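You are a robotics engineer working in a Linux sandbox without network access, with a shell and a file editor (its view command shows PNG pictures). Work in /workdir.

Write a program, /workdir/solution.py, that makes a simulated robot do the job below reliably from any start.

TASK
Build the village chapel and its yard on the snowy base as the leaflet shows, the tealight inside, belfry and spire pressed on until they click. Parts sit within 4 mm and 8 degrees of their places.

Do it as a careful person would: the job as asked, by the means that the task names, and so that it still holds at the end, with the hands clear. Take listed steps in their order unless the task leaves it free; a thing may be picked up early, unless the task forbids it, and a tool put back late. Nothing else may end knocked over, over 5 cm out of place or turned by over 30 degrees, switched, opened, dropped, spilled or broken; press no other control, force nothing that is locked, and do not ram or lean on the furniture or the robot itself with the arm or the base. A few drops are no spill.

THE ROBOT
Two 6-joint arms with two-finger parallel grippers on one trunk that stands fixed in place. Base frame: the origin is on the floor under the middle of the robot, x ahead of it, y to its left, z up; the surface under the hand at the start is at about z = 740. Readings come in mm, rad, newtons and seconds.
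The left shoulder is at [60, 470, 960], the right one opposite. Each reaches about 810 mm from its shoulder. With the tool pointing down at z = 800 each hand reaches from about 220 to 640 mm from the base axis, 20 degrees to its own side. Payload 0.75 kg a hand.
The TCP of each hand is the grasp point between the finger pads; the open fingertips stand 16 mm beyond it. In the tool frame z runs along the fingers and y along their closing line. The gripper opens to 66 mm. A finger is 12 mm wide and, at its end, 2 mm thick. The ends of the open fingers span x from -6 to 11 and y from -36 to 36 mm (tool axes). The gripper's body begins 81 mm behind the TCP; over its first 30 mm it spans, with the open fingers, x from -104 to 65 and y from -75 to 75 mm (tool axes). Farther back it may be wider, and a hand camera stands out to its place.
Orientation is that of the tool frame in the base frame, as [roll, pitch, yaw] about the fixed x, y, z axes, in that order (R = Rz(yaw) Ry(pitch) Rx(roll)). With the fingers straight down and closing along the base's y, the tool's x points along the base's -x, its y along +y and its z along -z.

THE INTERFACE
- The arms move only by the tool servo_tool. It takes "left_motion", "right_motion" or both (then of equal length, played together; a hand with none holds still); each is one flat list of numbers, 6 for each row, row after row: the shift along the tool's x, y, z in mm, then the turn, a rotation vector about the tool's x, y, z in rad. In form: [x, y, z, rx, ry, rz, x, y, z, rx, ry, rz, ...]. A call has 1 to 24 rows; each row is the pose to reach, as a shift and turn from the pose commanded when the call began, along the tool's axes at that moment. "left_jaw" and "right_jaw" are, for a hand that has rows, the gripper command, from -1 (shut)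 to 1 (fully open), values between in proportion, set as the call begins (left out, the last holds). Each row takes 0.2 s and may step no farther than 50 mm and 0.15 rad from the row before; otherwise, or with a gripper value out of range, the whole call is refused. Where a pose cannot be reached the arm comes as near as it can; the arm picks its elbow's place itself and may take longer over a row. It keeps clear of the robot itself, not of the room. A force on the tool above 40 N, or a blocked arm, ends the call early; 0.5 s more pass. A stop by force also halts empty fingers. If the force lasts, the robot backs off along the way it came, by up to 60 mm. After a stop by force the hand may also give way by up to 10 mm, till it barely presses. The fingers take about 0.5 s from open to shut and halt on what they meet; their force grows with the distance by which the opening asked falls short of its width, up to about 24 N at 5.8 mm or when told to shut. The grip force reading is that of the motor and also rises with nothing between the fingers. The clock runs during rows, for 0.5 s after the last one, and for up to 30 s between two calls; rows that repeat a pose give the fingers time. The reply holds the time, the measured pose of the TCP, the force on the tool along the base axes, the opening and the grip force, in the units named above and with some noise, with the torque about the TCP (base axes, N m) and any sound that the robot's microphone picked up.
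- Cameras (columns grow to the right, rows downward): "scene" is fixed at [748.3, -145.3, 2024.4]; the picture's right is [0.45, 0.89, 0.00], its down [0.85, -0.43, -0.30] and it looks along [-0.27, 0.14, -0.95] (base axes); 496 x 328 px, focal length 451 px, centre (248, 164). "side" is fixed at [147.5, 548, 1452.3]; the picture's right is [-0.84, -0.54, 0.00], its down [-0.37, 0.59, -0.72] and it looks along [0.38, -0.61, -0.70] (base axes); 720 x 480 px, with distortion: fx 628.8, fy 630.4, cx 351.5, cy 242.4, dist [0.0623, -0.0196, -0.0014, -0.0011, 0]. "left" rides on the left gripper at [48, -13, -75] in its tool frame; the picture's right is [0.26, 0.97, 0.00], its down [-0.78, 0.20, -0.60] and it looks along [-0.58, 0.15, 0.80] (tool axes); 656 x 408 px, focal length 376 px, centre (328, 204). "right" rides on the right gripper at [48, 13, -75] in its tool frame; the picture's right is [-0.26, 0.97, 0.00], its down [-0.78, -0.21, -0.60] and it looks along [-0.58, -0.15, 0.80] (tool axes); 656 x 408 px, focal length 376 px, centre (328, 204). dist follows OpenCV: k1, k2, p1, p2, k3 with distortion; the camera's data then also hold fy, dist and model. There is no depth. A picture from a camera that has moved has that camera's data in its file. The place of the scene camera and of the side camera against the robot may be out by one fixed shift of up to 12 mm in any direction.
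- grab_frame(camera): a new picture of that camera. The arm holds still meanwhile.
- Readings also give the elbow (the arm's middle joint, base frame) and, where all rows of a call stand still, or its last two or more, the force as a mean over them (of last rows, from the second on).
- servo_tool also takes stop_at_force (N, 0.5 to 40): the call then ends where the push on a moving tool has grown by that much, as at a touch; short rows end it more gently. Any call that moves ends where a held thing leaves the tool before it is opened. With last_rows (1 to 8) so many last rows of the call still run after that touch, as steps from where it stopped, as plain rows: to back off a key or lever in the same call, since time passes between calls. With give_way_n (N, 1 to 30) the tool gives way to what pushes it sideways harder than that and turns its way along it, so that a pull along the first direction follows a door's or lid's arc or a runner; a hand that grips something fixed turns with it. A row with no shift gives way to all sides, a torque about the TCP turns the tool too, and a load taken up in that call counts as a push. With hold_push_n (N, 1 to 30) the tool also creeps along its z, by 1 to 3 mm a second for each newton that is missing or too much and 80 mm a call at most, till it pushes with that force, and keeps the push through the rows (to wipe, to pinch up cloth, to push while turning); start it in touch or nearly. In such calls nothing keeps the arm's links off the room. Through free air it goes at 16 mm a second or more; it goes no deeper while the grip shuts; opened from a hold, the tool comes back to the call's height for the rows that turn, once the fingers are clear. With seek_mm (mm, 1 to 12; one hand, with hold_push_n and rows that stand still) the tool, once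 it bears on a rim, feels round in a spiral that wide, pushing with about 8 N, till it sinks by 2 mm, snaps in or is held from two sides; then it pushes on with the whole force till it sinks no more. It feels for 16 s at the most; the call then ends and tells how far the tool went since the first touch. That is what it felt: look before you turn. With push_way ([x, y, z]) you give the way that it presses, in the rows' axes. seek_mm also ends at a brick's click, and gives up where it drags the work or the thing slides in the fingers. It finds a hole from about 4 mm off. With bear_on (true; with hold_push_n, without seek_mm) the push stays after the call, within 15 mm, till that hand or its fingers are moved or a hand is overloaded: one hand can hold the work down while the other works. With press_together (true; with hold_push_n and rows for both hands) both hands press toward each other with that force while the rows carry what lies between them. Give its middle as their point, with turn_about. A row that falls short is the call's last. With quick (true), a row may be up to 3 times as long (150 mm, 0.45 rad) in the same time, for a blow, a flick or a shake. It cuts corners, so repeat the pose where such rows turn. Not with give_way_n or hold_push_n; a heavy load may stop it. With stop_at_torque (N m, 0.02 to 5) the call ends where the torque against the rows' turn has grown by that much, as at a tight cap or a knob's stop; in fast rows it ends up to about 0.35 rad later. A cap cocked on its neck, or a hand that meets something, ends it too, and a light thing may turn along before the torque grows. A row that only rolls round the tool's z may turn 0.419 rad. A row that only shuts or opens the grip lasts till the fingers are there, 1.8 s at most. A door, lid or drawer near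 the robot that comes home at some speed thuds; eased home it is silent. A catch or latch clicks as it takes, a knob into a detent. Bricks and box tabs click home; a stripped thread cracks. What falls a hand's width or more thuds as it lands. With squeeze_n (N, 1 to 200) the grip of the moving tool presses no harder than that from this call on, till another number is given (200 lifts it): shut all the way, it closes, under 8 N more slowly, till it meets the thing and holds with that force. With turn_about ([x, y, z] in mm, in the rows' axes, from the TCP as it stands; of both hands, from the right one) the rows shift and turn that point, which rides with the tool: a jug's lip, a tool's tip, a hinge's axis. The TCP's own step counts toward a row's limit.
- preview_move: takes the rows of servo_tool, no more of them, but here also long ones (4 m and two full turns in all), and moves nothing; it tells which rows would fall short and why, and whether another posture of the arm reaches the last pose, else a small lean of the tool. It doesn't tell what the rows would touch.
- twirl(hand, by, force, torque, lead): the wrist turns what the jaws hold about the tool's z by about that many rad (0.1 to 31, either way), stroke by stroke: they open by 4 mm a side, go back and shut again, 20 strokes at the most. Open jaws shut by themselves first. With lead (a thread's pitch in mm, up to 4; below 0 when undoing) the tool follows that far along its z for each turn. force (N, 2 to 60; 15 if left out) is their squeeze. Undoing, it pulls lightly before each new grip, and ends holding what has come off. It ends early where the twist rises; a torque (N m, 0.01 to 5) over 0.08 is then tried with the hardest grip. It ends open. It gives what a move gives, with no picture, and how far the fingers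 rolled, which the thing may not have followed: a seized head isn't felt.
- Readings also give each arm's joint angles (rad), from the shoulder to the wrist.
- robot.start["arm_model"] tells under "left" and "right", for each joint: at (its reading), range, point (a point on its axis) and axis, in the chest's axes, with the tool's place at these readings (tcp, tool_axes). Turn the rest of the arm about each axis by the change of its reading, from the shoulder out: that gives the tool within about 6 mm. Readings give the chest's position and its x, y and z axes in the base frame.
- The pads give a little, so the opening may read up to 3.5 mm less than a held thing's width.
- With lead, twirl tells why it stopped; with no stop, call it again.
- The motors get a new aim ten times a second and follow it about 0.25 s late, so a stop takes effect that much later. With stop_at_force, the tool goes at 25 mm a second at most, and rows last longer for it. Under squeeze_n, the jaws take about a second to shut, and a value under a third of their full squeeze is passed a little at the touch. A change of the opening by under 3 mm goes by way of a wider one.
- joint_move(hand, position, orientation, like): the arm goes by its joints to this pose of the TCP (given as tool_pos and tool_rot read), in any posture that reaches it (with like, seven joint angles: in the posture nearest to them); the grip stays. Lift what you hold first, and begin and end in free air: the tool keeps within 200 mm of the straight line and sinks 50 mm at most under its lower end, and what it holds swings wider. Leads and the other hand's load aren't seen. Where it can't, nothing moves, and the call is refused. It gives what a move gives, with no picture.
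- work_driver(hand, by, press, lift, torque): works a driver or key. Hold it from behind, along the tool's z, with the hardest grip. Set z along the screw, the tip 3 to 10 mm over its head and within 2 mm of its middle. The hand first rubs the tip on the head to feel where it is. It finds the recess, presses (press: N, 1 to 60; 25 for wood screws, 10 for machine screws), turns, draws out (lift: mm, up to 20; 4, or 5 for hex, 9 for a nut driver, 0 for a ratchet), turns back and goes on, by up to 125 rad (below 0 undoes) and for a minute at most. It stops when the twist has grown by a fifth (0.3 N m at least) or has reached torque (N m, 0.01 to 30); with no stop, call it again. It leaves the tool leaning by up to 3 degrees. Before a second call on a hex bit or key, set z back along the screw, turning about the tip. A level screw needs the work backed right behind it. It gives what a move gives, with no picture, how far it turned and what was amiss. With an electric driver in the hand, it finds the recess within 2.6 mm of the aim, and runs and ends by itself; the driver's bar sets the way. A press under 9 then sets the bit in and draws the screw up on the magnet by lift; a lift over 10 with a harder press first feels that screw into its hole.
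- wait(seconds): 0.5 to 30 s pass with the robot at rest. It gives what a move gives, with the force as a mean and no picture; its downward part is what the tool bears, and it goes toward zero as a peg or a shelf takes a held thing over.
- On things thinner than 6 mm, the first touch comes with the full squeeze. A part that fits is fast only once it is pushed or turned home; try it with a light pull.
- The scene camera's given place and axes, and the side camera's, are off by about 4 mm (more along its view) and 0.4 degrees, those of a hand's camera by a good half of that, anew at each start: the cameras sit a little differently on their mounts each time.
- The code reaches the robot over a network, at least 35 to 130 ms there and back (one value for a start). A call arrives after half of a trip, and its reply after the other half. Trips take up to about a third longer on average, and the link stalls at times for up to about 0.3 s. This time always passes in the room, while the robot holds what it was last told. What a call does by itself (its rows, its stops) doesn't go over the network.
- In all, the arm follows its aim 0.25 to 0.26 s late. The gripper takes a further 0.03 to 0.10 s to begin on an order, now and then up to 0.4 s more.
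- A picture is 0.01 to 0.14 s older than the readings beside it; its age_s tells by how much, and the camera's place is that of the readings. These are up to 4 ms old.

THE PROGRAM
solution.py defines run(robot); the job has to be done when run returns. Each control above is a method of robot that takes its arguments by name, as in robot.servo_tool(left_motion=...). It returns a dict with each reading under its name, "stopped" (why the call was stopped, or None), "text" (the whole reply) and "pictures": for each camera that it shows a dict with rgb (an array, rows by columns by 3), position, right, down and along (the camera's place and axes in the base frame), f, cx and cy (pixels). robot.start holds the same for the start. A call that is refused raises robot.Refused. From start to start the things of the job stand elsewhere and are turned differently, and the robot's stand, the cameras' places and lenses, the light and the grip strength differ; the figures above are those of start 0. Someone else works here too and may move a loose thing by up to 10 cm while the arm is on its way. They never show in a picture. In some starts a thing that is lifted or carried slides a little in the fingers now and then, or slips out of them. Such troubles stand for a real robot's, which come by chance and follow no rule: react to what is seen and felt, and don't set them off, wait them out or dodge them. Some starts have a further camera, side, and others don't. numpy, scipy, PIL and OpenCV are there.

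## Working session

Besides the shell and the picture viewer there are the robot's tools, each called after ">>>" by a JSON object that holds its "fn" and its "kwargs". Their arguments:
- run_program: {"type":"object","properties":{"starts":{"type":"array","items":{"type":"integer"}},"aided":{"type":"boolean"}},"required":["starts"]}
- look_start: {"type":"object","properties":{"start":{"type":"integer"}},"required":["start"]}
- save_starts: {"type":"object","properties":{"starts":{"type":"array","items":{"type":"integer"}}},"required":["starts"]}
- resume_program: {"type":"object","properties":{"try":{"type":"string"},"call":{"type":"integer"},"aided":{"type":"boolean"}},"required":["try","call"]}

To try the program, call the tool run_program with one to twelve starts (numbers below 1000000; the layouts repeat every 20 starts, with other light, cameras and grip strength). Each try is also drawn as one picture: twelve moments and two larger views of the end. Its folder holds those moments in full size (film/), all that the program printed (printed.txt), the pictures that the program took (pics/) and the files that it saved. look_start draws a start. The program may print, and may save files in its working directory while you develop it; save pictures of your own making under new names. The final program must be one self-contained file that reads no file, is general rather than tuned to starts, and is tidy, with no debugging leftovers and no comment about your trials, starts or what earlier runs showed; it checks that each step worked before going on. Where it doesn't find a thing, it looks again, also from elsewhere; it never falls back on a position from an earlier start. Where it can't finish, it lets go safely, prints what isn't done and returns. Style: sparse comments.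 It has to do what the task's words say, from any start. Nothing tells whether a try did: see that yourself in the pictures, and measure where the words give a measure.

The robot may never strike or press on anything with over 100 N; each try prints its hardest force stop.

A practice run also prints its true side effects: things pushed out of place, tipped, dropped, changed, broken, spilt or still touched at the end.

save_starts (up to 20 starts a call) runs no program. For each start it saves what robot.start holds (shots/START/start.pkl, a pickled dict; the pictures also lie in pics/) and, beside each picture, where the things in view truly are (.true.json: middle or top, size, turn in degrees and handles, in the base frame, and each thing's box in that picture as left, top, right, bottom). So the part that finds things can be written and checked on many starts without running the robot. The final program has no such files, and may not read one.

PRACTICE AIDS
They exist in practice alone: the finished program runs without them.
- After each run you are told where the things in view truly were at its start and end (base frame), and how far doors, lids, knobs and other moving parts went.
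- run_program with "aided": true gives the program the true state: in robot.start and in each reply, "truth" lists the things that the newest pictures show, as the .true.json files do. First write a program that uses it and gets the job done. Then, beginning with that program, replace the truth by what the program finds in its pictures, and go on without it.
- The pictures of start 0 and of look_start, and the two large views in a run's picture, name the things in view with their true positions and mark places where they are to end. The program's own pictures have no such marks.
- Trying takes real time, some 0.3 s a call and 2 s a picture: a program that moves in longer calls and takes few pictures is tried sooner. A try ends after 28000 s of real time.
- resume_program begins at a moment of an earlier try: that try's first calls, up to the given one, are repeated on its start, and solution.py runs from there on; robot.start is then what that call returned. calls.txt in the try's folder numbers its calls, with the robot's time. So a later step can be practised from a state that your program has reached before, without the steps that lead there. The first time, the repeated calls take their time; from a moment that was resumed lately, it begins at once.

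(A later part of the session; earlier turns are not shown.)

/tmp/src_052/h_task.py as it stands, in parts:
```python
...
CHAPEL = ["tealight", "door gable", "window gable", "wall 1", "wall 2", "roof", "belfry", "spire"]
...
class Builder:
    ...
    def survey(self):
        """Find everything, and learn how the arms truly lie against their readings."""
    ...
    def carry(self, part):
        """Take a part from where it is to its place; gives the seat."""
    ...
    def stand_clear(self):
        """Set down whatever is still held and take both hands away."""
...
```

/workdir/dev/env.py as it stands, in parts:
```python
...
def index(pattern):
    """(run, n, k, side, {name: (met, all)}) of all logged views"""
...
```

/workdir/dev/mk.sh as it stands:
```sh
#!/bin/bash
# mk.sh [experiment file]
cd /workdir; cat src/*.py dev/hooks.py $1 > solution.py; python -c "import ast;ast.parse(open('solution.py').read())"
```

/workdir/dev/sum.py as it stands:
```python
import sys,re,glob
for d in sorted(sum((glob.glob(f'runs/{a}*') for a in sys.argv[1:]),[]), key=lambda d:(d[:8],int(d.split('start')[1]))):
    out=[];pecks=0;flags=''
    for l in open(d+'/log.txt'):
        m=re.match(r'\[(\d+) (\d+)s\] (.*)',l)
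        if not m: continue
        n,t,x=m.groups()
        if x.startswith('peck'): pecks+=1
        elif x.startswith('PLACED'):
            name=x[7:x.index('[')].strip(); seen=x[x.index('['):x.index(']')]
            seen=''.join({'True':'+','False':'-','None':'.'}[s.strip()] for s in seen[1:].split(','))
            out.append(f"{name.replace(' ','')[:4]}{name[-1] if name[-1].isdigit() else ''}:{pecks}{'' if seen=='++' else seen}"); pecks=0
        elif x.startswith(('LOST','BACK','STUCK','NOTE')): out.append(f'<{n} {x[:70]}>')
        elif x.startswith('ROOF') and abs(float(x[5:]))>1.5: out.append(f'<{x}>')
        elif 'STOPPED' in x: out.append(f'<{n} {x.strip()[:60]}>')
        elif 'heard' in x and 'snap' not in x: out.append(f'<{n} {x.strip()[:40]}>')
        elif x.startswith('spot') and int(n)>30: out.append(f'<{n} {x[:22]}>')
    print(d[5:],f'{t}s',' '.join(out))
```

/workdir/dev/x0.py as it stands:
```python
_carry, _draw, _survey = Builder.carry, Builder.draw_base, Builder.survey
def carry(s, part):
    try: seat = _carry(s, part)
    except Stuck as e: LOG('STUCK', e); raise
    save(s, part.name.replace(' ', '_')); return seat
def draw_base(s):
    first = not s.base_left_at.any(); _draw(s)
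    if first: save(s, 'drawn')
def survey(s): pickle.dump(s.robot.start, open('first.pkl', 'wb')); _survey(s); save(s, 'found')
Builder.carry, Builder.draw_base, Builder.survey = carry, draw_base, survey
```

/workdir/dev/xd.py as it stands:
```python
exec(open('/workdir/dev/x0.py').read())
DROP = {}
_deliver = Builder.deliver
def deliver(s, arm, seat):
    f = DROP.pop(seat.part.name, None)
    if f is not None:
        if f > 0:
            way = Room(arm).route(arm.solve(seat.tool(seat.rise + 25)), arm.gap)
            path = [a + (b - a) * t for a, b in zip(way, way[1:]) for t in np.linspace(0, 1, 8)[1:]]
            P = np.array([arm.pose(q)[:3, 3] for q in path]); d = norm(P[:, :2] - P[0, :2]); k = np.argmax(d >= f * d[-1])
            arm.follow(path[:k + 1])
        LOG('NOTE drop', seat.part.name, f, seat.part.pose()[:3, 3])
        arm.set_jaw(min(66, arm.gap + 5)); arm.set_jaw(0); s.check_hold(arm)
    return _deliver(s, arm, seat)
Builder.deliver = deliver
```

>>> {"fn": "run_program", "kwargs": {"starts": [109,110,111,112,113,114,115,116,117,118,119,121]}}

```text
start 109: the program ran to its end; ended at 1168 s after 718 calls; force stops 0; side effects: none; picture: runs/054_start109/film.png
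truly, at the start (base frame, mm): snowy base middle [493.0, -25.0, 750.0], turned -81.0 degrees; battery tealight middle [330.0, -208.0, 761.0], turned -95.0 degrees; door gable middle [566.0, 219.0, 804.0], turned -89.0 degrees; window gable middle [605.0, 220.0, 804.0], turned -89.0 degrees; chapel wall middle [488.0, 218.0, 778.0], turned -89.0 degrees; chapel wall middle [527.0, 219.0, 778.0], turned -89.0 degrees; snowy roof middle [573.0, -248.0, 784.0], turned -90.0 degrees; picket fence middle [332.0, 214.0, 766.0], turned -89.0 degrees; picket fence middle [371.0, 215.0, 766.0], turned -89.0 degrees; picket fence middle [410.0, 216.0, 766.0], turned -89.0 degrees; picket fence middle [449.0, 217.0, 766.0], turned -89.0 degrees; snowman middle [287.0, 100.0, 776.0], turned -88.0 degrees; brush tree middle [290.0, 40.0, 781.0], turned -88.0 degrees; brush tree middle [292.0, -20.0, 781.0], turned -88.0 degrees; street lantern middle [294.0, -80.0, 790.0], turned -88.0 degrees; tall brush tree middle [296.0, -140.0, 796.0], turned -88.0 degrees
truly, at the end (base frame, mm): snowy base middle [477.0, -4.0, 750.0], turned -81.0 degrees; battery tealight middle [498.0, 20.0, 770.0], turned -178.0 degrees; door gable middle [462.0, 14.0, 807.0], turned -81.0 degrees; window gable middle [535.0, 25.0, 807.0], turned -81.0 degrees; chapel wall middle [505.0, -17.0, 792.0], turned 9.0 degrees; chapel wall middle [493.0, 56.0, 792.0], turned 9.0 degrees; snowy roof middle [500.0, 20.0, 850.0], turned -81.0 degrees; picket fence middle [453.0, -122.0, 769.0], turned -171.0 degrees; picket fence middle [402.0, -57.0, 769.0], turned 99.0 degrees; picket fence middle [385.0, 54.0, 769.0], turned -81.0 degrees; picket fence middle [418.0, 101.0, 769.0], turned 9.0 degrees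; snowman middle [446.0, -60.0, 779.0], turned -81.0 degrees; brush tree middle [524.0, 111.0, 784.0], turned -171.0 degrees; brush tree middle [508.0, -96.0, 784.0], turned 129.0 degrees; street lantern middle [420.0, 60.0, 793.0], turned -8.0 degrees; tall brush tree middle [557.0, -72.0, 799.0], turned 54.0 degrees
The chapel and its yard are built.

start 110: the program ran to its end; ended at 1039 s after 656 calls; force stops 0; side effects: none; picture: runs/054_start110/film.png
truly, at the start (base frame, mm): snowy base middle [504.0, -12.0, 750.0], turned -92.0 degrees; battery tealight middle [320.0, -242.0, 761.0], turned -55.0 degrees; door gable middle [573.0, 197.0, 804.0], turned -95.0 degrees; window gable middle [612.0, 194.0, 804.0], turned -95.0 degrees; chapel wall middle [495.0, 204.0, 778.0], turned -95.0 degrees; chapel wall middle [534.0, 201.0, 778.0], turned -95.0 degrees; snowy roof middle [566.0, -237.0, 784.0], turned -97.0 degrees; picket fence middle [340.0, 216.0, 766.0], turned -95.0 degrees; picket fence middle [378.0, 213.0, 766.0], turned -95.0 degrees; picket fence middle [417.0, 210.0, 766.0], turned -95.0 degrees; picket fence middle [456.0, 207.0, 766.0], turned -95.0 degrees; snowman middle [339.0, 79.0, 776.0], turned -90.0 degrees; brush tree middle [339.0, 19.0, 781.0], turned -90.0 degrees; brush tree middle [339.0, -41.0, 781.0], turned -90.0 degrees; street lantern middle [339.0, -101.0, 790.0], turned -90.0 degrees; tall brush tree middle [339.0, -161.0, 796.0], turned -90.0 degrees
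truly, at the end (base frame, mm): snowy base middle [504.0, -12.0, 750.0], turned -92.0 degrees; battery tealight middle [531.0, 8.0, 770.0], turned -12.0 degrees; door gable middle [494.0, 9.0, 807.0], turned -92.0 degrees; window gable middle [567.0, 6.0, 807.0], turned -92.0 degrees; chapel wall middle [530.0, -30.0, 792.0], turned -2.0 degrees; chapel wall middle [532.0, 44.0, 792.0], turned -2.0 degrees; snowy roof middle [531.0, 8.0, 850.0], turned -92.0 degrees; picket fence middle [459.0, -123.0, 769.0], turned 178.0 degrees; picket fence middle [421.0, -49.0, 769.0], turned 88.0 degrees; picket fence middle [425.0, 63.0, 769.0], turned 88.0 degrees; picket fence middle [466.0, 103.0, 769.0], turned -2.0 degrees; snowman middle [463.0, -60.0, 779.0], turned -92.0 degrees; brush tree middle [573.0, 92.0, 784.0], turned 118.0 degrees; brush tree middle [517.0, -108.0, 784.0], turned -107.0 degrees; street lantern middle [461.0, 62.0, 793.0], turned -17.0 degrees; tall brush tree middle [570.0, -93.0, 799.0], turned -107.0 degrees
The chapel and its yard are built.

start 111: the program ran to its end; ended at 1078 s after 665 calls; force stops 0; side effects: none; picture: runs/054_start111/film.png
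truly, at the start (base frame, mm): snowy base middle [478.0, -6.0, 750.0], turned -91.0 degrees; battery tealight middle [348.0, -295.0, 761.0], turned -92.0 degrees; door gable middle [560.0, 202.0, 804.0], turned -94.0 degrees; window gable middle [599.0, 199.0, 804.0], turned -94.0 degrees; chapel wall middle [482.0, 207.0, 778.0], turned -94.0 degrees; chapel wall middle [521.0, 204.0, 778.0], turned -94.0 degrees; snowy roof middle [587.0, -238.0, 784.0], turned -95.0 degrees; picket fence middle [327.0, 218.0, 766.0], turned -94.0 degrees; picket fence middle [366.0, 216.0, 766.0], turned -94.0 degrees; picket fence middle [404.0, 213.0, 766.0], turned -94.0 degrees; picket fence middle [443.0, 210.0, 766.0], turned -94.0 degrees; snowman middle [295.0, 78.0, 776.0], turned -91.0 degrees; brush tree middle [294.0, 18.0, 781.0], turned -91.0 degrees; brush tree middle [293.0, -42.0, 781.0], turned -91.0 degrees; street lantern middle [292.0, -102.0, 790.0], turned -91.0 degrees; tall brush tree middle [291.0, -162.0, 796.0], turned -91.0 degrees
truly, at the end (base frame, mm): snowy base middle [478.0, -6.0, 750.0], turned -91.0 degrees; battery tealight middle [503.0, 14.0, 770.0], turned 178.0 degrees; door gable middle [467.0, 14.0, 807.0], turned -91.0 degrees; window gable middle [541.0, 13.0, 807.0], turned -91.0 degrees; chapel wall middle [503.0, -23.0, 792.0], turned -1.0 degrees; chapel wall middle [505.0, 50.0, 792.0], turned -1.0 degrees; snowy roof middle [504.0, 13.0, 849.0], turned -91.0 degrees; picket fence middle [434.0, -118.0, 769.0], turned 179.0 degrees; picket fence middle [396.0, -44.0, 769.0], turned -91.0 degrees; picket fence middle [397.0, 67.0, 769.0], turned -91.0 degrees; picket fence middle [438.0, 109.0, 769.0], turned -1.0 degrees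; snowman middle [437.0, -56.0, 779.0], turned -91.0 degrees; brush tree middle [545.0, 98.0, 784.0], turned -77.0 degrees; brush tree middle [492.0, -102.0, 784.0], turned -106.0 degrees; street lantern middle [433.0, 66.0, 793.0], turned -16.0 degrees; tall brush tree middle [545.0, -87.0, 799.0], turned -91.0 degrees
The chapel and its yard are built.

start 112: the program ran to its end; ended at 1088 s after 682 calls; force stops 0; side effects: none; picture: runs/054_start112/film.png
truly, at the start (base frame, mm): snowy base middle [484.0, -24.0, 750.0], turned -100.0 degrees; battery tealight middle [373.0, -230.0, 761.0], turned -82.0 degrees; door gable middle [546.0, 193.0, 804.0], turned -90.0 degrees; window gable middle [585.0, 192.0, 804.0], turned -90.0 degrees; chapel wall middle [468.0, 193.0, 778.0], turned -90.0 degrees; chapel wall middle [507.0, 193.0, 778.0], turned -90.0 degrees; snowy roof middle [573.0, -248.0, 784.0], turned -90.0 degrees; picket fence middle [312.0, 195.0, 766.0], turned -90.0 degrees; picket fence middle [351.0, 194.0, 766.0], turned -90.0 degrees; picket fence middle [390.0, 194.0, 766.0], turned -90.0 degrees; picket fence middle [429.0, 194.0, 766.0], turned -90.0 degrees; snowman middle [320.0, 90.0, 776.0], turned -89.0 degrees; brush tree middle [321.0, 30.0, 781.0], turned -89.0 degrees; brush tree middle [323.0, -30.0, 781.0], turned -89.0 degrees; street lantern middle [324.0, -90.0, 790.0], turned -89.0 degrees; tall brush tree middle [326.0, -150.0, 796.0], turned -89.0 degrees
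truly, at the end (base frame, mm): snowy base middle [470.0, -12.0, 750.0], turned -100.0 degrees; battery tealight middle [498.0, 4.0, 770.0], turned -106.0 degrees; door gable middle [462.0, 10.0, 807.0], turned -100.0 degrees; window gable middle [535.0, -3.0, 807.0], turned -100.0 degrees; chapel wall middle [492.0, -33.0, 792.0], turned 170.0 degrees; chapel wall middle [505.0, 40.0, 792.0], turned -10.0 degrees; snowy roof middle [499.0, 4.0, 849.0], turned -100.0 degrees; picket fence middle [410.0, -116.0, 769.0], turned 170.0 degrees; picket fence middle [382.0, -37.0, 769.0], turned 80.0 degrees; picket fence middle [401.0, 73.0, 769.0], turned 80.0 degrees; picket fence middle [448.0, 106.0, 769.0], turned -10.0 degrees; snowman middle [422.0, -54.0, 779.0], turned -100.0 degrees; brush tree middle [552.0, 81.0, 784.0], turned -85.0 degrees; brush tree middle [469.0, -109.0, 784.0], turned 110.0 degrees; street lantern middle [437.0, 67.0, 793.0], turned -25.0 degrees; tall brush tree middle [523.0, -102.0, 799.0], turned 110.0 degrees
The chapel and its yard are built.

start 113: the program ran to its end; ended at 1128 s after 683 calls; force stops 0; side effects: none; picture: runs/054_start113/film.png
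truly, at the start (base frame, mm): snowy base middle [500.0, -11.0, 750.0], turned -95.0 degrees; battery tealight middle [372.0, -286.0, 761.0], turned -88.0 degrees; door gable middle [596.0, 208.0, 804.0], turned -92.0 degrees; window gable middle [635.0, 206.0, 804.0], turned -92.0 degrees; chapel wall middle [518.0, 210.0, 778.0], turned -92.0 degrees; chapel wall middle [557.0, 209.0, 778.0], turned -92.0 degrees; snowy roof middle [547.0, -232.0, 784.0], turned -89.0 degrees; picket fence middle [362.0, 215.0, 766.0], turned -92.0 degrees; picket fence middle [401.0, 213.0, 766.0], turned -92.0 degrees; picket fence middle [440.0, 212.0, 766.0], turned -92.0 degrees; picket fence middle [479.0, 211.0, 766.0], turned -92.0 degrees; snowman middle [303.0, 54.0, 776.0], turned -94.0 degrees; brush tree middle [299.0, -6.0, 781.0], turned -94.0 degrees; brush tree middle [295.0, -66.0, 781.0], turned -94.0 degrees; street lantern middle [292.0, -126.0, 790.0], turned -94.0 degrees; tall brush tree middle [288.0, -185.0, 796.0], turned -94.0 degrees
truly, at the end (base frame, mm): snowy base middle [500.0, -12.0, 750.0], turned -95.0 degrees; battery tealight middle [527.0, 6.0, 770.0], turned -151.0 degrees; door gable middle [490.0, 9.0, 807.0], turned -95.0 degrees; window gable middle [564.0, 3.0, 807.0], turned -95.0 degrees; chapel wall middle [524.0, -31.0, 792.0], turned -5.0 degrees; chapel wall middle [531.0, 42.0, 792.0], turned -5.0 degrees; snowy roof middle [528.0, 6.0, 849.0], turned -95.0 degrees; picket fence middle [449.0, -121.0, 769.0], turned -5.0 degrees; picket fence middle [415.0, -45.0, 769.0], turned 85.0 degrees; picket fence middle [425.0, 66.0, 769.0], turned -95.0 degrees; picket fence middle [467.0, 104.0, 769.0], turned -5.0 degrees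; snowman middle [456.0, -59.0, 779.0], turned -94.0 degrees; brush tree middle [574.0, 88.0, 784.0], turned -80.0 degrees; brush tree middle [509.0, -109.0, 784.0], turned 85.0 degrees; street lantern middle [461.0, 63.0, 793.0], turned -18.0 degrees; tall brush tree middle [561.0, -97.0, 799.0], turned -110.0 degrees
The chapel and its yard are built.

start 114: the program ran to its end; ended at 1119 s after 709 calls; force stops 0; side effects: none; picture: runs/054_start114/film.png
truly, at the start (base frame, mm): snowy base middle [545.0, -8.0, 750.0], turned -94.0 degrees; battery tealight middle [351.0, -257.0, 761.0], turned -89.0 degrees; door gable middle [592.0, 216.0, 804.0], turned -91.0 degrees; window gable middle [631.0, 215.0, 804.0], turned -91.0 degrees; chapel wall middle [514.0, 218.0, 778.0], turned -91.0 degrees; chapel wall middle [553.0, 217.0, 778.0], turned -91.0 degrees; snowy roof middle [567.0, -235.0, 784.0], turned -84.0 degrees; picket fence middle [358.0, 221.0, 766.0], turned -91.0 degrees; picket fence middle [397.0, 220.0, 766.0], turned -91.0 degrees; picket fence middle [436.0, 219.0, 766.0], turned -91.0 degrees; picket fence middle [475.0, 219.0, 766.0], turned -91.0 degrees; snowman middle [351.0, 50.0, 776.0], turned -91.0 degrees; brush tree middle [350.0, -10.0, 781.0], turned -91.0 degrees; brush tree middle [350.0, -70.0, 781.0], turned -91.0 degrees; street lantern middle [349.0, -130.0, 790.0], turned -91.0 degrees; tall brush tree middle [349.0, -190.0, 796.0], turned -91.0 degrees
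truly, at the end (base frame, mm): snowy base middle [507.0, -4.0, 750.0], turned -92.0 degrees; battery tealight middle [533.0, 16.0, 770.0], turned -122.0 degrees; door gable middle [496.0, 17.0, 807.0], turned -92.0 degrees; window gable middle [570.0, 15.0, 807.0], turned -92.0 degrees; chapel wall middle [532.0, -22.0, 792.0], turned -2.0 degrees; chapel wall middle [534.0, 52.0, 792.0], turned -2.0 degrees; snowy roof middle [533.0, 16.0, 849.0], turned -92.0 degrees; picket fence middle [461.0, -115.0, 769.0], turned 178.0 degrees; picket fence middle [424.0, -41.0, 769.0], turned -92.0 degrees; picket fence middle [428.0, 70.0, 769.0], turned -91.0 degrees; picket fence middle [468.0, 111.0, 769.0], turned -2.0 degrees; snowman middle [466.0, -52.0, 779.0], turned -92.0 degrees; brush tree middle [576.0, 100.0, 784.0], turned -77.0 degrees; brush tree middle [520.0, -100.0, 784.0], turned 133.0 degrees; street lantern middle [463.0, 70.0, 793.0], turned -17.0 degrees; tall brush tree middle [573.0, -86.0, 799.0], turned 43.0 degrees
The chapel and its yard are built.

start 115: the program ran to its end; ended at 1103 s after 680 calls; force stops 0; side effects: none; picture: runs/054_start115/film.png
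truly, at the start (base frame, mm): snowy base middle [479.0, -35.0, 750.0], turned -91.0 degrees; battery tealight middle [370.0, -277.0, 761.0], turned -95.0 degrees; door gable middle [520.0, 214.0, 804.0], turned -89.0 degrees; window gable middle [559.0, 214.0, 804.0], turned -89.0 degrees; chapel wall middle [442.0, 213.0, 778.0], turned -89.0 degrees; chapel wall middle [481.0, 213.0, 778.0], turned -89.0 degrees; snowy roof middle [573.0, -248.0, 784.0], turned -90.0 degrees; picket fence middle [286.0, 211.0, 766.0], turned -89.0 degrees; picket fence middle [325.0, 212.0, 766.0], turned -89.0 degrees; picket fence middle [364.0, 212.0, 766.0], turned -89.0 degrees; picket fence middle [403.0, 213.0, 766.0], turned -89.0 degrees; snowman middle [313.0, 114.0, 776.0], turned -86.0 degrees; brush tree middle [317.0, 54.0, 781.0], turned -86.0 degrees; brush tree middle [321.0, -6.0, 781.0], turned -86.0 degrees; street lantern middle [326.0, -66.0, 790.0], turned -86.0 degrees; tall brush tree middle [330.0, -125.0, 796.0], turned -86.0 degrees
truly, at the end (base frame, mm): snowy base middle [479.0, -35.0, 750.0], turned -90.0 degrees; battery tealight middle [504.0, -15.0, 770.0], turned 115.0 degrees; door gable middle [467.0, -16.0, 807.0], turned -90.0 degrees; window gable middle [541.0, -16.0, 807.0], turned -90.0 degrees; chapel wall middle [504.0, -53.0, 792.0], turned 0.0 degrees; chapel wall middle [504.0, 21.0, 792.0], turned 0.0 degrees; snowy roof middle [505.0, -16.0, 849.0], turned -90.0 degrees; picket fence middle [436.0, -148.0, 769.0], turned 179.0 degrees; picket fence middle [396.0, -75.0, 769.0], turned 89.0 degrees; picket fence middle [397.0, 37.0, 769.0], turned 90.0 degrees; picket fence middle [437.0, 78.0, 769.0], turned -180.0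 degrees; snowman middle [438.0, -85.0, 779.0], turned -91.0 degrees; brush tree middle [545.0, 70.0, 784.0], turned 14.0 degrees; brush tree middle [494.0, -131.0, 784.0], turned 45.0 degrees; street lantern middle [433.0, 37.0, 793.0], turned -25.0 degrees; tall brush tree middle [546.0, -116.0, 799.0], turned -151.0 degrees
The chapel and its yard are built.

start 116: the program ran to its end; ended at 1105 s after 678 calls; force stops 0; side effects: none; picture: runs/054_start116/film.png
truly, at the start (base frame, mm): snowy base middle [474.0, -24.0, 750.0], turned -94.0 degrees; battery tealight middle [308.0, -284.0, 761.0], turned -86.0 degrees; door gable middle [581.0, 200.0, 804.0], turned -86.0 degrees; window gable middle [620.0, 203.0, 804.0], turned -86.0 degrees; chapel wall middle [503.0, 195.0, 778.0], turned -86.0 degrees; chapel wall middle [542.0, 197.0, 778.0], turned -86.0 degrees; snowy roof middle [594.0, -242.0, 784.0], turned -85.0 degrees; picket fence middle [347.0, 184.0, 766.0], turned -86.0 degrees; picket fence middle [386.0, 187.0, 766.0], turned -86.0 degrees; picket fence middle [425.0, 190.0, 766.0], turned -86.0 degrees; picket fence middle [464.0, 192.0, 766.0], turned -86.0 degrees; snowman middle [310.0, 84.0, 776.0], turned -87.0 degrees; brush tree middle [314.0, 24.0, 781.0], turned -87.0 degrees; brush tree middle [317.0, -36.0, 781.0], turned -87.0 degrees; street lantern middle [321.0, -96.0, 790.0], turned -87.0 degrees; tall brush tree middle [324.0, -156.0, 796.0], turned -87.0 degrees
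truly, at the end (base frame, mm): snowy base middle [474.0, -24.0, 750.0], turned -94.0 degrees; battery tealight middle [500.0, -6.0, 770.0], turned -16.0 degrees; door gable middle [464.0, -3.0, 807.0], turned -93.0 degrees; window gable middle [537.0, -7.0, 807.0], turned -93.0 degrees; chapel wall middle [498.0, -42.0, 792.0], turned -4.0 degrees; chapel wall middle [503.0, 32.0, 792.0], turned -4.0 degrees; snowy roof middle [501.0, -5.0, 849.0], turned -94.0 degrees; picket fence middle [425.0, -134.0, 769.0], turned 176.0 degrees; picket fence middle [390.0, -59.0, 769.0], turned -94.0 degrees; picket fence middle [397.0, 53.0, 769.0], turned -94.0 degrees; picket fence middle [439.0, 91.0, 769.0], turned -4.0 degrees; snowman middle [431.0, -71.0, 779.0], turned -93.0 degrees; brush tree middle [545.0, 78.0, 784.0], turned -94.0 degrees; brush tree middle [484.0, -121.0, 784.0], turned 131.0 degrees; street lantern middle [432.0, 51.0, 793.0], turned -18.0 degrees; tall brush tree middle [536.0, -108.0, 799.0], turned 132.0 degrees
The chapel and its yard are built.

start 117: the program ran to its end; ended at 1126 s after 710 calls; force stops 0; side effects: none; picture: runs/054_start117/film.png
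truly, at the start (base frame, mm): snowy base middle [520.0, -24.0, 750.0], turned -85.0 degrees; battery tealight middle [358.0, -238.0, 761.0], turned -110.0 degrees; door gable middle [539.0, 202.0, 804.0], turned -90.0 degrees; window gable middle [578.0, 202.0, 804.0], turned -90.0 degrees; chapel wall middle [461.0, 203.0, 778.0], turned -90.0 degrees; chapel wall middle [500.0, 203.0, 778.0], turned -90.0 degrees; snowy roof middle [570.0, -245.0, 784.0], turned -94.0 degrees; picket fence middle [305.0, 204.0, 766.0], turned -90.0 degrees; picket fence middle [344.0, 204.0, 766.0], turned -90.0 degrees; picket fence middle [383.0, 204.0, 766.0], turned -90.0 degrees; picket fence middle [422.0, 203.0, 766.0], turned -90.0 degrees; snowman middle [300.0, 90.0, 776.0], turned -80.0 degrees; brush tree middle [311.0, 31.0, 781.0], turned -80.0 degrees; brush tree middle [321.0, -28.0, 781.0], turned -80.0 degrees; street lantern middle [332.0, -87.0, 790.0], turned -80.0 degrees; tall brush tree middle [343.0, -146.0, 796.0], turned -80.0 degrees
truly, at the end (base frame, mm): snowy base middle [508.0, -8.0, 750.0], turned -85.0 degrees; battery tealight middle [532.0, 14.0, 770.0], turned 135.0 degrees; door gable middle [495.0, 11.0, 807.0], turned -85.0 degrees; window gable middle [568.0, 17.0, 807.0], turned -85.0 degrees; chapel wall middle [535.0, -23.0, 792.0], turned 5.0 degrees; chapel wall middle [529.0, 51.0, 792.0], turned 5.0 degrees; snowy roof middle [532.0, 14.0, 849.0], turned -85.0 degrees; picket fence middle [476.0, -124.0, 769.0], turned -175.0 degrees; picket fence middle [430.0, -54.0, 769.0], turned -85.0 degrees; picket fence middle [420.0, 57.0, 769.0], turned -86.0 degrees; picket fence middle [456.0, 101.0, 769.0], turned 5.0 degrees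; snowman middle [472.0, -61.0, 779.0], turned -87.0 degrees; brush tree middle [564.0, 103.0, 784.0], turned 79.0 degrees; brush tree middle [532.0, -102.0, 784.0], turned -170.0 degrees; street lantern middle [456.0, 60.0, 793.0], turned -8.0 degrees; tall brush tree middle [582.0, -82.0, 799.0], turned 35.0 degrees
The chapel and its yard are built.

start 118: the program ran to its end; ended at 1083 s after 682 calls; force stops 0; side effects: none; picture: runs/054_start118/film.png
truly, at the start (base frame, mm): snowy base middle [534.0, -34.0, 750.0], turned -94.0 degrees; battery tealight middle [341.0, -288.0, 761.0], turned -84.0 degrees; door gable middle [588.0, 203.0, 804.0], turned -92.0 degrees; window gable middle [627.0, 202.0, 804.0], turned -92.0 degrees; chapel wall middle [510.0, 205.0, 778.0], turned -92.0 degrees; chapel wall middle [549.0, 204.0, 778.0], turned -92.0 degrees; snowy roof middle [573.0, -248.0, 784.0], turned -90.0 degrees; picket fence middle [354.0, 209.0, 766.0], turned -92.0 degrees; picket fence middle [393.0, 208.0, 766.0], turned -92.0 degrees; picket fence middle [432.0, 207.0, 766.0], turned -92.0 degrees; picket fence middle [471.0, 206.0, 766.0], turned -92.0 degrees; snowman middle [363.0, 98.0, 776.0], turned -94.0 degrees; brush tree middle [359.0, 38.0, 781.0], turned -94.0 degrees; brush tree middle [354.0, -22.0, 781.0], turned -94.0 degrees; street lantern middle [349.0, -82.0, 790.0], turned -94.0 degrees; tall brush tree middle [345.0, -142.0, 796.0], turned -94.0 degrees
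truly, at the end (base frame, mm): snowy base middle [495.0, -27.0, 750.0], turned -94.0 degrees; battery tealight middle [522.0, -8.0, 770.0], turned 76.0 degrees; door gable middle [485.0, -6.0, 807.0], turned -94.0 degrees; window gable middle [558.0, -12.0, 807.0], turned -94.0 degrees; chapel wall middle [519.0, -46.0, 792.0], turned -4.0 degrees; chapel wall middle [524.0, 28.0, 792.0], turned -4.0 degrees; snowy roof middle [522.0, -9.0, 850.0], turned -95.0 degrees; picket fence middle [445.0, -136.0, 769.0], turned 176.0 degrees; picket fence middle [410.0, -61.0, 769.0], turned 86.0 degrees; picket fence middle [418.0, 50.0, 769.0], turned -94.0 degrees; picket fence middle [461.0, 88.0, 769.0], turned -4.0 degrees; snowman middle [451.0, -74.0, 779.0], turned -94.0 degrees; brush tree middle [567.0, 74.0, 784.0], turned -64.0 degrees; brush tree middle [503.0, -124.0, 784.0], turned 86.0 degrees; street lantern middle [454.0, 48.0, 793.0], turned -19.0 degrees; tall brush tree middle [557.0, -112.0, 799.0], turned -20.0 degrees
The chapel and its yard are built.

start 119: the program ran to its end; ended at 1266 s after 797 calls; force stops 0; side effects: none; picture: runs/054_start119/film.png
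truly, at the start (base frame, mm): snowy base middle [524.0, -17.0, 750.0], turned -90.0 degrees; battery tealight middle [368.0, -201.0, 761.0], turned -100.0 degrees; door gable middle [545.0, 201.0, 804.0], turned -93.0 degrees; window gable middle [584.0, 199.0, 804.0], turned -93.0 degrees; chapel wall middle [467.0, 205.0, 778.0], turned -93.0 degrees; chapel wall middle [506.0, 203.0, 778.0], turned -93.0 degrees; snowy roof middle [565.0, -238.0, 784.0], turned -93.0 degrees; picket fence middle [311.0, 214.0, 766.0], turned -93.0 degrees; picket fence middle [350.0, 212.0, 766.0], turned -93.0 degrees; picket fence middle [389.0, 210.0, 766.0], turned -93.0 degrees; picket fence middle [428.0, 207.0, 766.0], turned -93.0 degrees; snowman middle [293.0, 92.0, 776.0], turned -87.0 degrees; brush tree middle [296.0, 32.0, 781.0], turned -87.0 degrees; brush tree middle [299.0, -28.0, 781.0], turned -87.0 degrees; street lantern middle [302.0, -88.0, 790.0], turned -87.0 degrees; tall brush tree middle [305.0, -148.0, 796.0], turned -87.0 degrees
truly, at the end (base frame, mm): snowy base middle [519.0, -14.0, 750.0], turned -89.0 degrees; battery tealight middle [543.0, 7.0, 770.0], turned 172.0 degrees; door gable middle [506.0, 5.0, 807.0], turned -88.0 degrees; window gable middle [580.0, 7.0, 807.0], turned -88.0 degrees; chapel wall middle [544.0, -31.0, 792.0], turned 2.0 degrees; chapel wall middle [542.0, 44.0, 792.0], turned 1.0 degrees; snowy roof middle [544.0, 6.0, 849.0], turned -89.0 degrees; picket fence middle [480.0, -128.0, 769.0], turned -179.0 degrees; picket fence middle [438.0, -56.0, 769.0], turned 91.0 degrees; picket fence middle [435.0, 55.0, 769.0], turned 92.0 degrees; picket fence middle [474.0, 97.0, 769.0], turned -179.0 degrees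; snowman middle [480.0, -65.0, 779.0], turned -89.0 degrees; brush tree middle [581.0, 93.0, 784.0], turned 121.0 degrees; brush tree middle [537.0, -110.0, 784.0], turned 77.0 degrees; street lantern middle [471.0, 56.0, 793.0], turned -14.0 degrees; tall brush tree middle [589.0, -92.0, 799.0], turned 164.0 degrees
The chapel and its yard are built.

start 121: the program ran to its end; ended at 1171 s after 753 calls; force stops 0; side effects: none; picture: runs/054_start121/film.png
truly, at the start (base frame, mm): snowy base middle [502.0, -30.0, 750.0], turned -84.0 degrees; battery tealight middle [329.0, -262.0, 761.0], turned -78.0 degrees; door gable middle [531.0, 197.0, 804.0], turned -86.0 degrees; window gable middle [570.0, 200.0, 804.0], turned -86.0 degrees; chapel wall middle [453.0, 193.0, 778.0], turned -86.0 degrees; chapel wall middle [492.0, 195.0, 778.0], turned -86.0 degrees; snowy roof middle [592.0, -250.0, 784.0], turned -90.0 degrees; picket fence middle [297.0, 183.0, 766.0], turned -86.0 degrees; picket fence middle [336.0, 185.0, 766.0], turned -86.0 degrees; picket fence middle [375.0, 188.0, 766.0], turned -86.0 degrees; picket fence middle [414.0, 190.0, 766.0], turned -86.0 degrees; snowman middle [330.0, 68.0, 776.0], turned -90.0 degrees; brush tree middle [331.0, 8.0, 781.0], turned -90.0 degrees; brush tree middle [331.0, -52.0, 781.0], turned -90.0 degrees; street lantern middle [331.0, -112.0, 790.0], turned -90.0 degrees; tall brush tree middle [331.0, -172.0, 796.0], turned -90.0 degrees
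truly, at the end (base frame, mm): snowy base middle [523.0, 2.0, 750.0], turned -84.0 degrees; battery tealight middle [545.0, 25.0, 770.0], turned -176.0 degrees; door gable middle [509.0, 21.0, 807.0], turned -84.0 degrees; window gable middle [582.0, 28.0, 807.0], turned -84.0 degrees; chapel wall middle [550.0, -12.0, 792.0], turned 6.0 degrees; chapel wall middle [542.0, 61.0, 792.0], turned 6.0 degrees; snowy roof middle [546.0, 25.0, 849.0], turned -84.0 degrees; picket fence middle [493.0, -114.0, 769.0], turned -174.0 degrees; picket fence middle [445.0, -46.0, 769.0], turned -84.0 degrees; picket fence middle [434.0, 65.0, 769.0], turned -84.0 degrees; picket fence middle [469.0, 110.0, 769.0], turned -174.0 degrees; snowman middle [488.0, -52.0, 779.0], turned -84.0 degrees; brush tree middle [576.0, 114.0, 784.0], turned -55.0 degrees; brush tree middle [548.0, -91.0, 784.0], turned 9.0 degrees; street lantern middle [469.0, 69.0, 793.0], turned -8.0 degrees; tall brush tree middle [598.0, -70.0, 799.0], turned -175.0 degrees
The chapel and its yard are built.
```

```bash
cd /workdir && python dev/sum.py 054 | sed -E 's/<[0-9]+ pivot [^>]*> //g'; grep -h "DRAW" runs/054_start121/log.txt runs/054_start119/log.txt | cut -c1-200
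```

```text
054_start109 1385s teal:1 door:1 wind:1+- wall1:3 wall2:3 roof:0 belf:1 <ROOF 3.5> spir:2+. tree1:1 tree2:2 tall:1 lant:1 snow:1 fenc1:1 fenc1:1 fenc2:1 fenc3:1 fenc4:1
054_start110 1250s <35 spot tealight [(np.flo> teal:2 door:1 wind:1 wall1:3+. wall2:3+. roof:0 belf:1 <ROOF 3.08> spir:1 tree1:1 tree2:1 tall:1+- lant:1 snow:1 fenc1:1 fenc2:1+- fenc3:2 fenc4:1
054_start111 1246s teal:1 door:1 wind:2 wall1:3+. wall2:3+. roof:0 <ROOF 2.46> belf:1 <ROOF 2.01> spir:1+. tree1:1 tree2:1 tall:5+- lant:1 snow:3 fenc1:1 fenc2:2+- fenc3:1 fenc4:2 <655 NOTE confirm fence 2 False [-0.01  0.32  0.62 -0.22  0.13 -0.08]>
054_start112 1297s teal:1 door:2 wind:1 wall1:3+- wall2:3+. roof:0 <268 spot belfry [(np.float> <ROOF 2.16> belf:1 spir:1+. tree1:1 tree2:2 tall:3 lant:1 snow:1 fenc1:1 fenc2:1 fenc3:1 fenc4:1
054_start113 1380s teal:1 door:2 wind:2-+ wall1:3+. wall2:3-. roof:0 <ROOF 2.99> belf:1 spir:1+. tree1:1 tree2:1 tall:1+- lant:1 snow:1 fenc1:1 fenc1:1+- fenc2:1 fenc3:1 fenc4:1
054_start114 1320s teal:1 door:3 wind:1 wall1:4+- wall2:3+. roof:0 <ROOF 3.1> belf:1 <ROOF 1.72> spir:1+. tree1:1 tree2:1 tall:1 lant:1 snow:1 fenc1:1 fenc1:1+- fenc2:1 fenc3:1 fenc4:1 <696 NOTE confirm fence 3 False [ 0.22  0.26 -0.75 -0.26  0.17  0.1 ]> <702 NOTE confirm fence 4 False [-0.2   1.39 -0.31 -0.97 -0.25 -0.39]>
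054_start115 1284s teal:1 door:1 wind:4 wall1:3 wall2:3+. roof:0 belf:1 spir:1+. tree1:1 tree2:2 tall:1 lant:1 snow:1 fenc1:1 fenc2:1 fenc3:2 fenc4:1
054_start116 1261s teal:1 door:1 wind:1+- wall1:3+- wall2:4+. roof:0 <ROOF 3.55> <ROOF 1.99> belf:1 <ROOF 2.14> spir:2+. tree1:4 tree2:1 tall:2 lant:1 snow:1 fenc1:1 fenc2:1 fenc3:2 fenc4:1+-
054_start117 1387s teal:1 door:1 wind:1 wall1:4+. wall2:3+. roof:0 <ROOF 2.3> belf:1 spir:1+- tree1:1 tree2:1 tall:1 lant:1 snow:1 fenc1:1 fenc2:1 fenc2:1 fenc3:2 fenc4:1 <698 NOTE confirm fence 2 False [-0.43  0.43 -0.2  -0.01  0.1  -0.04]>
054_start118 1321s teal:1 door:6 wind:1 wall1:3+. wall2:4+. roof:0 <ROOF 2.25> belf:1 spir:1+. tree1:1 tree2:1 tall:2 lant:2 snow:1 fenc1:1 fenc2:1 fenc3:1 fenc4:1
054_start119 1488s teal:2 door:1 wind:2 wall1:3+- wall2:3+. roof:0 <ROOF 4.77> belf:1 <ROOF 1.74> spir:1+. tree1:1 tree2:15 tall:1 lant:2 snow:1 fenc1:1 fenc2:2 fenc3:1 fenc4:1 <747 NOTE confirm fence 2 True [-0.26  0.23 -3.38 -1.63  0.32  0.99]> <750 NOTE confirm fence 2 False [-0.27  0.23 -3.38 -1.63  0.32  0.99]> <753 NOTE confirm fence 2 False [-0.27  0.23 -3.38 -1.63  0.32  0.99]> fenc2:1
054_start121 1481s <33 spot base [(np.float32> teal:1 door:1 wind:1 wall1:9+. wall2:7+. roof:0 <ROOF 3.28> <ROOF 1.6> belf:3 spir:1+. tree1:1 tree2:2 tall:2 lant:1 snow:1 fenc1:1 fenc2:1 fenc3:1 fenc4:1
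[25 79s] DRAW [498.24 -30.23 760.04] [-12.05  17.2    0.  ] ('right', array([-20. ,  -1.1,  -0.5]), 25, array([-12.05,  17.2 ,   0.  ]))
[35 149s] DRAW [519.04  -9.51 759.94] [-4.79 13.16  0.  ] ('left', array([-20. ,  -1.1,  -0.5]), 30, array([-4.79, 13.16,  0.  ]))
[27 99s] DRAW [521.   -15.69 759.91] [-8.8   1.87  0.  ] ('right', array([-20. ,  -1.1,  -0.5]), 35, array([-8.8 ,  1.87,  0.  ]))
[41 120s] DRAW [522.05 -15.44 759.92] [-9.86  1.63 -0.02] ('left', array([-20. ,  -1.1,  -0.5]), 35, array([-9.86,  1.63, -0.02]))
```

```bash
cd /workdir && (cat dev/xd.py; cat <<'EOF'
def dev(robot):
    b = Builder(robot); b.survey()
    k = int(1000 * abs(b.base.T[0, 3])) % 10007; rs = np.random.RandomState(k)
    name = ['door gable', 'window gable', 'wall 1', 'wall 2', 'wall 1'][rs.randint(5)]
    DROP[name] = max(0, rs.uniform(-0.4, 0.9)); print(name, DROP[name])
    try:
        for n in CHAPEL[:CHAPEL.index(name) + 1]: b.carry(b.world[n])
        print('ok')
    except Stuck as e: print(e)
    b.stand_clear(); robot.grab_frame(camera='scene')
EOF
) > dev/xe.py && sh dev/mk.sh dev/xe.py
```

```text
(no output)
```

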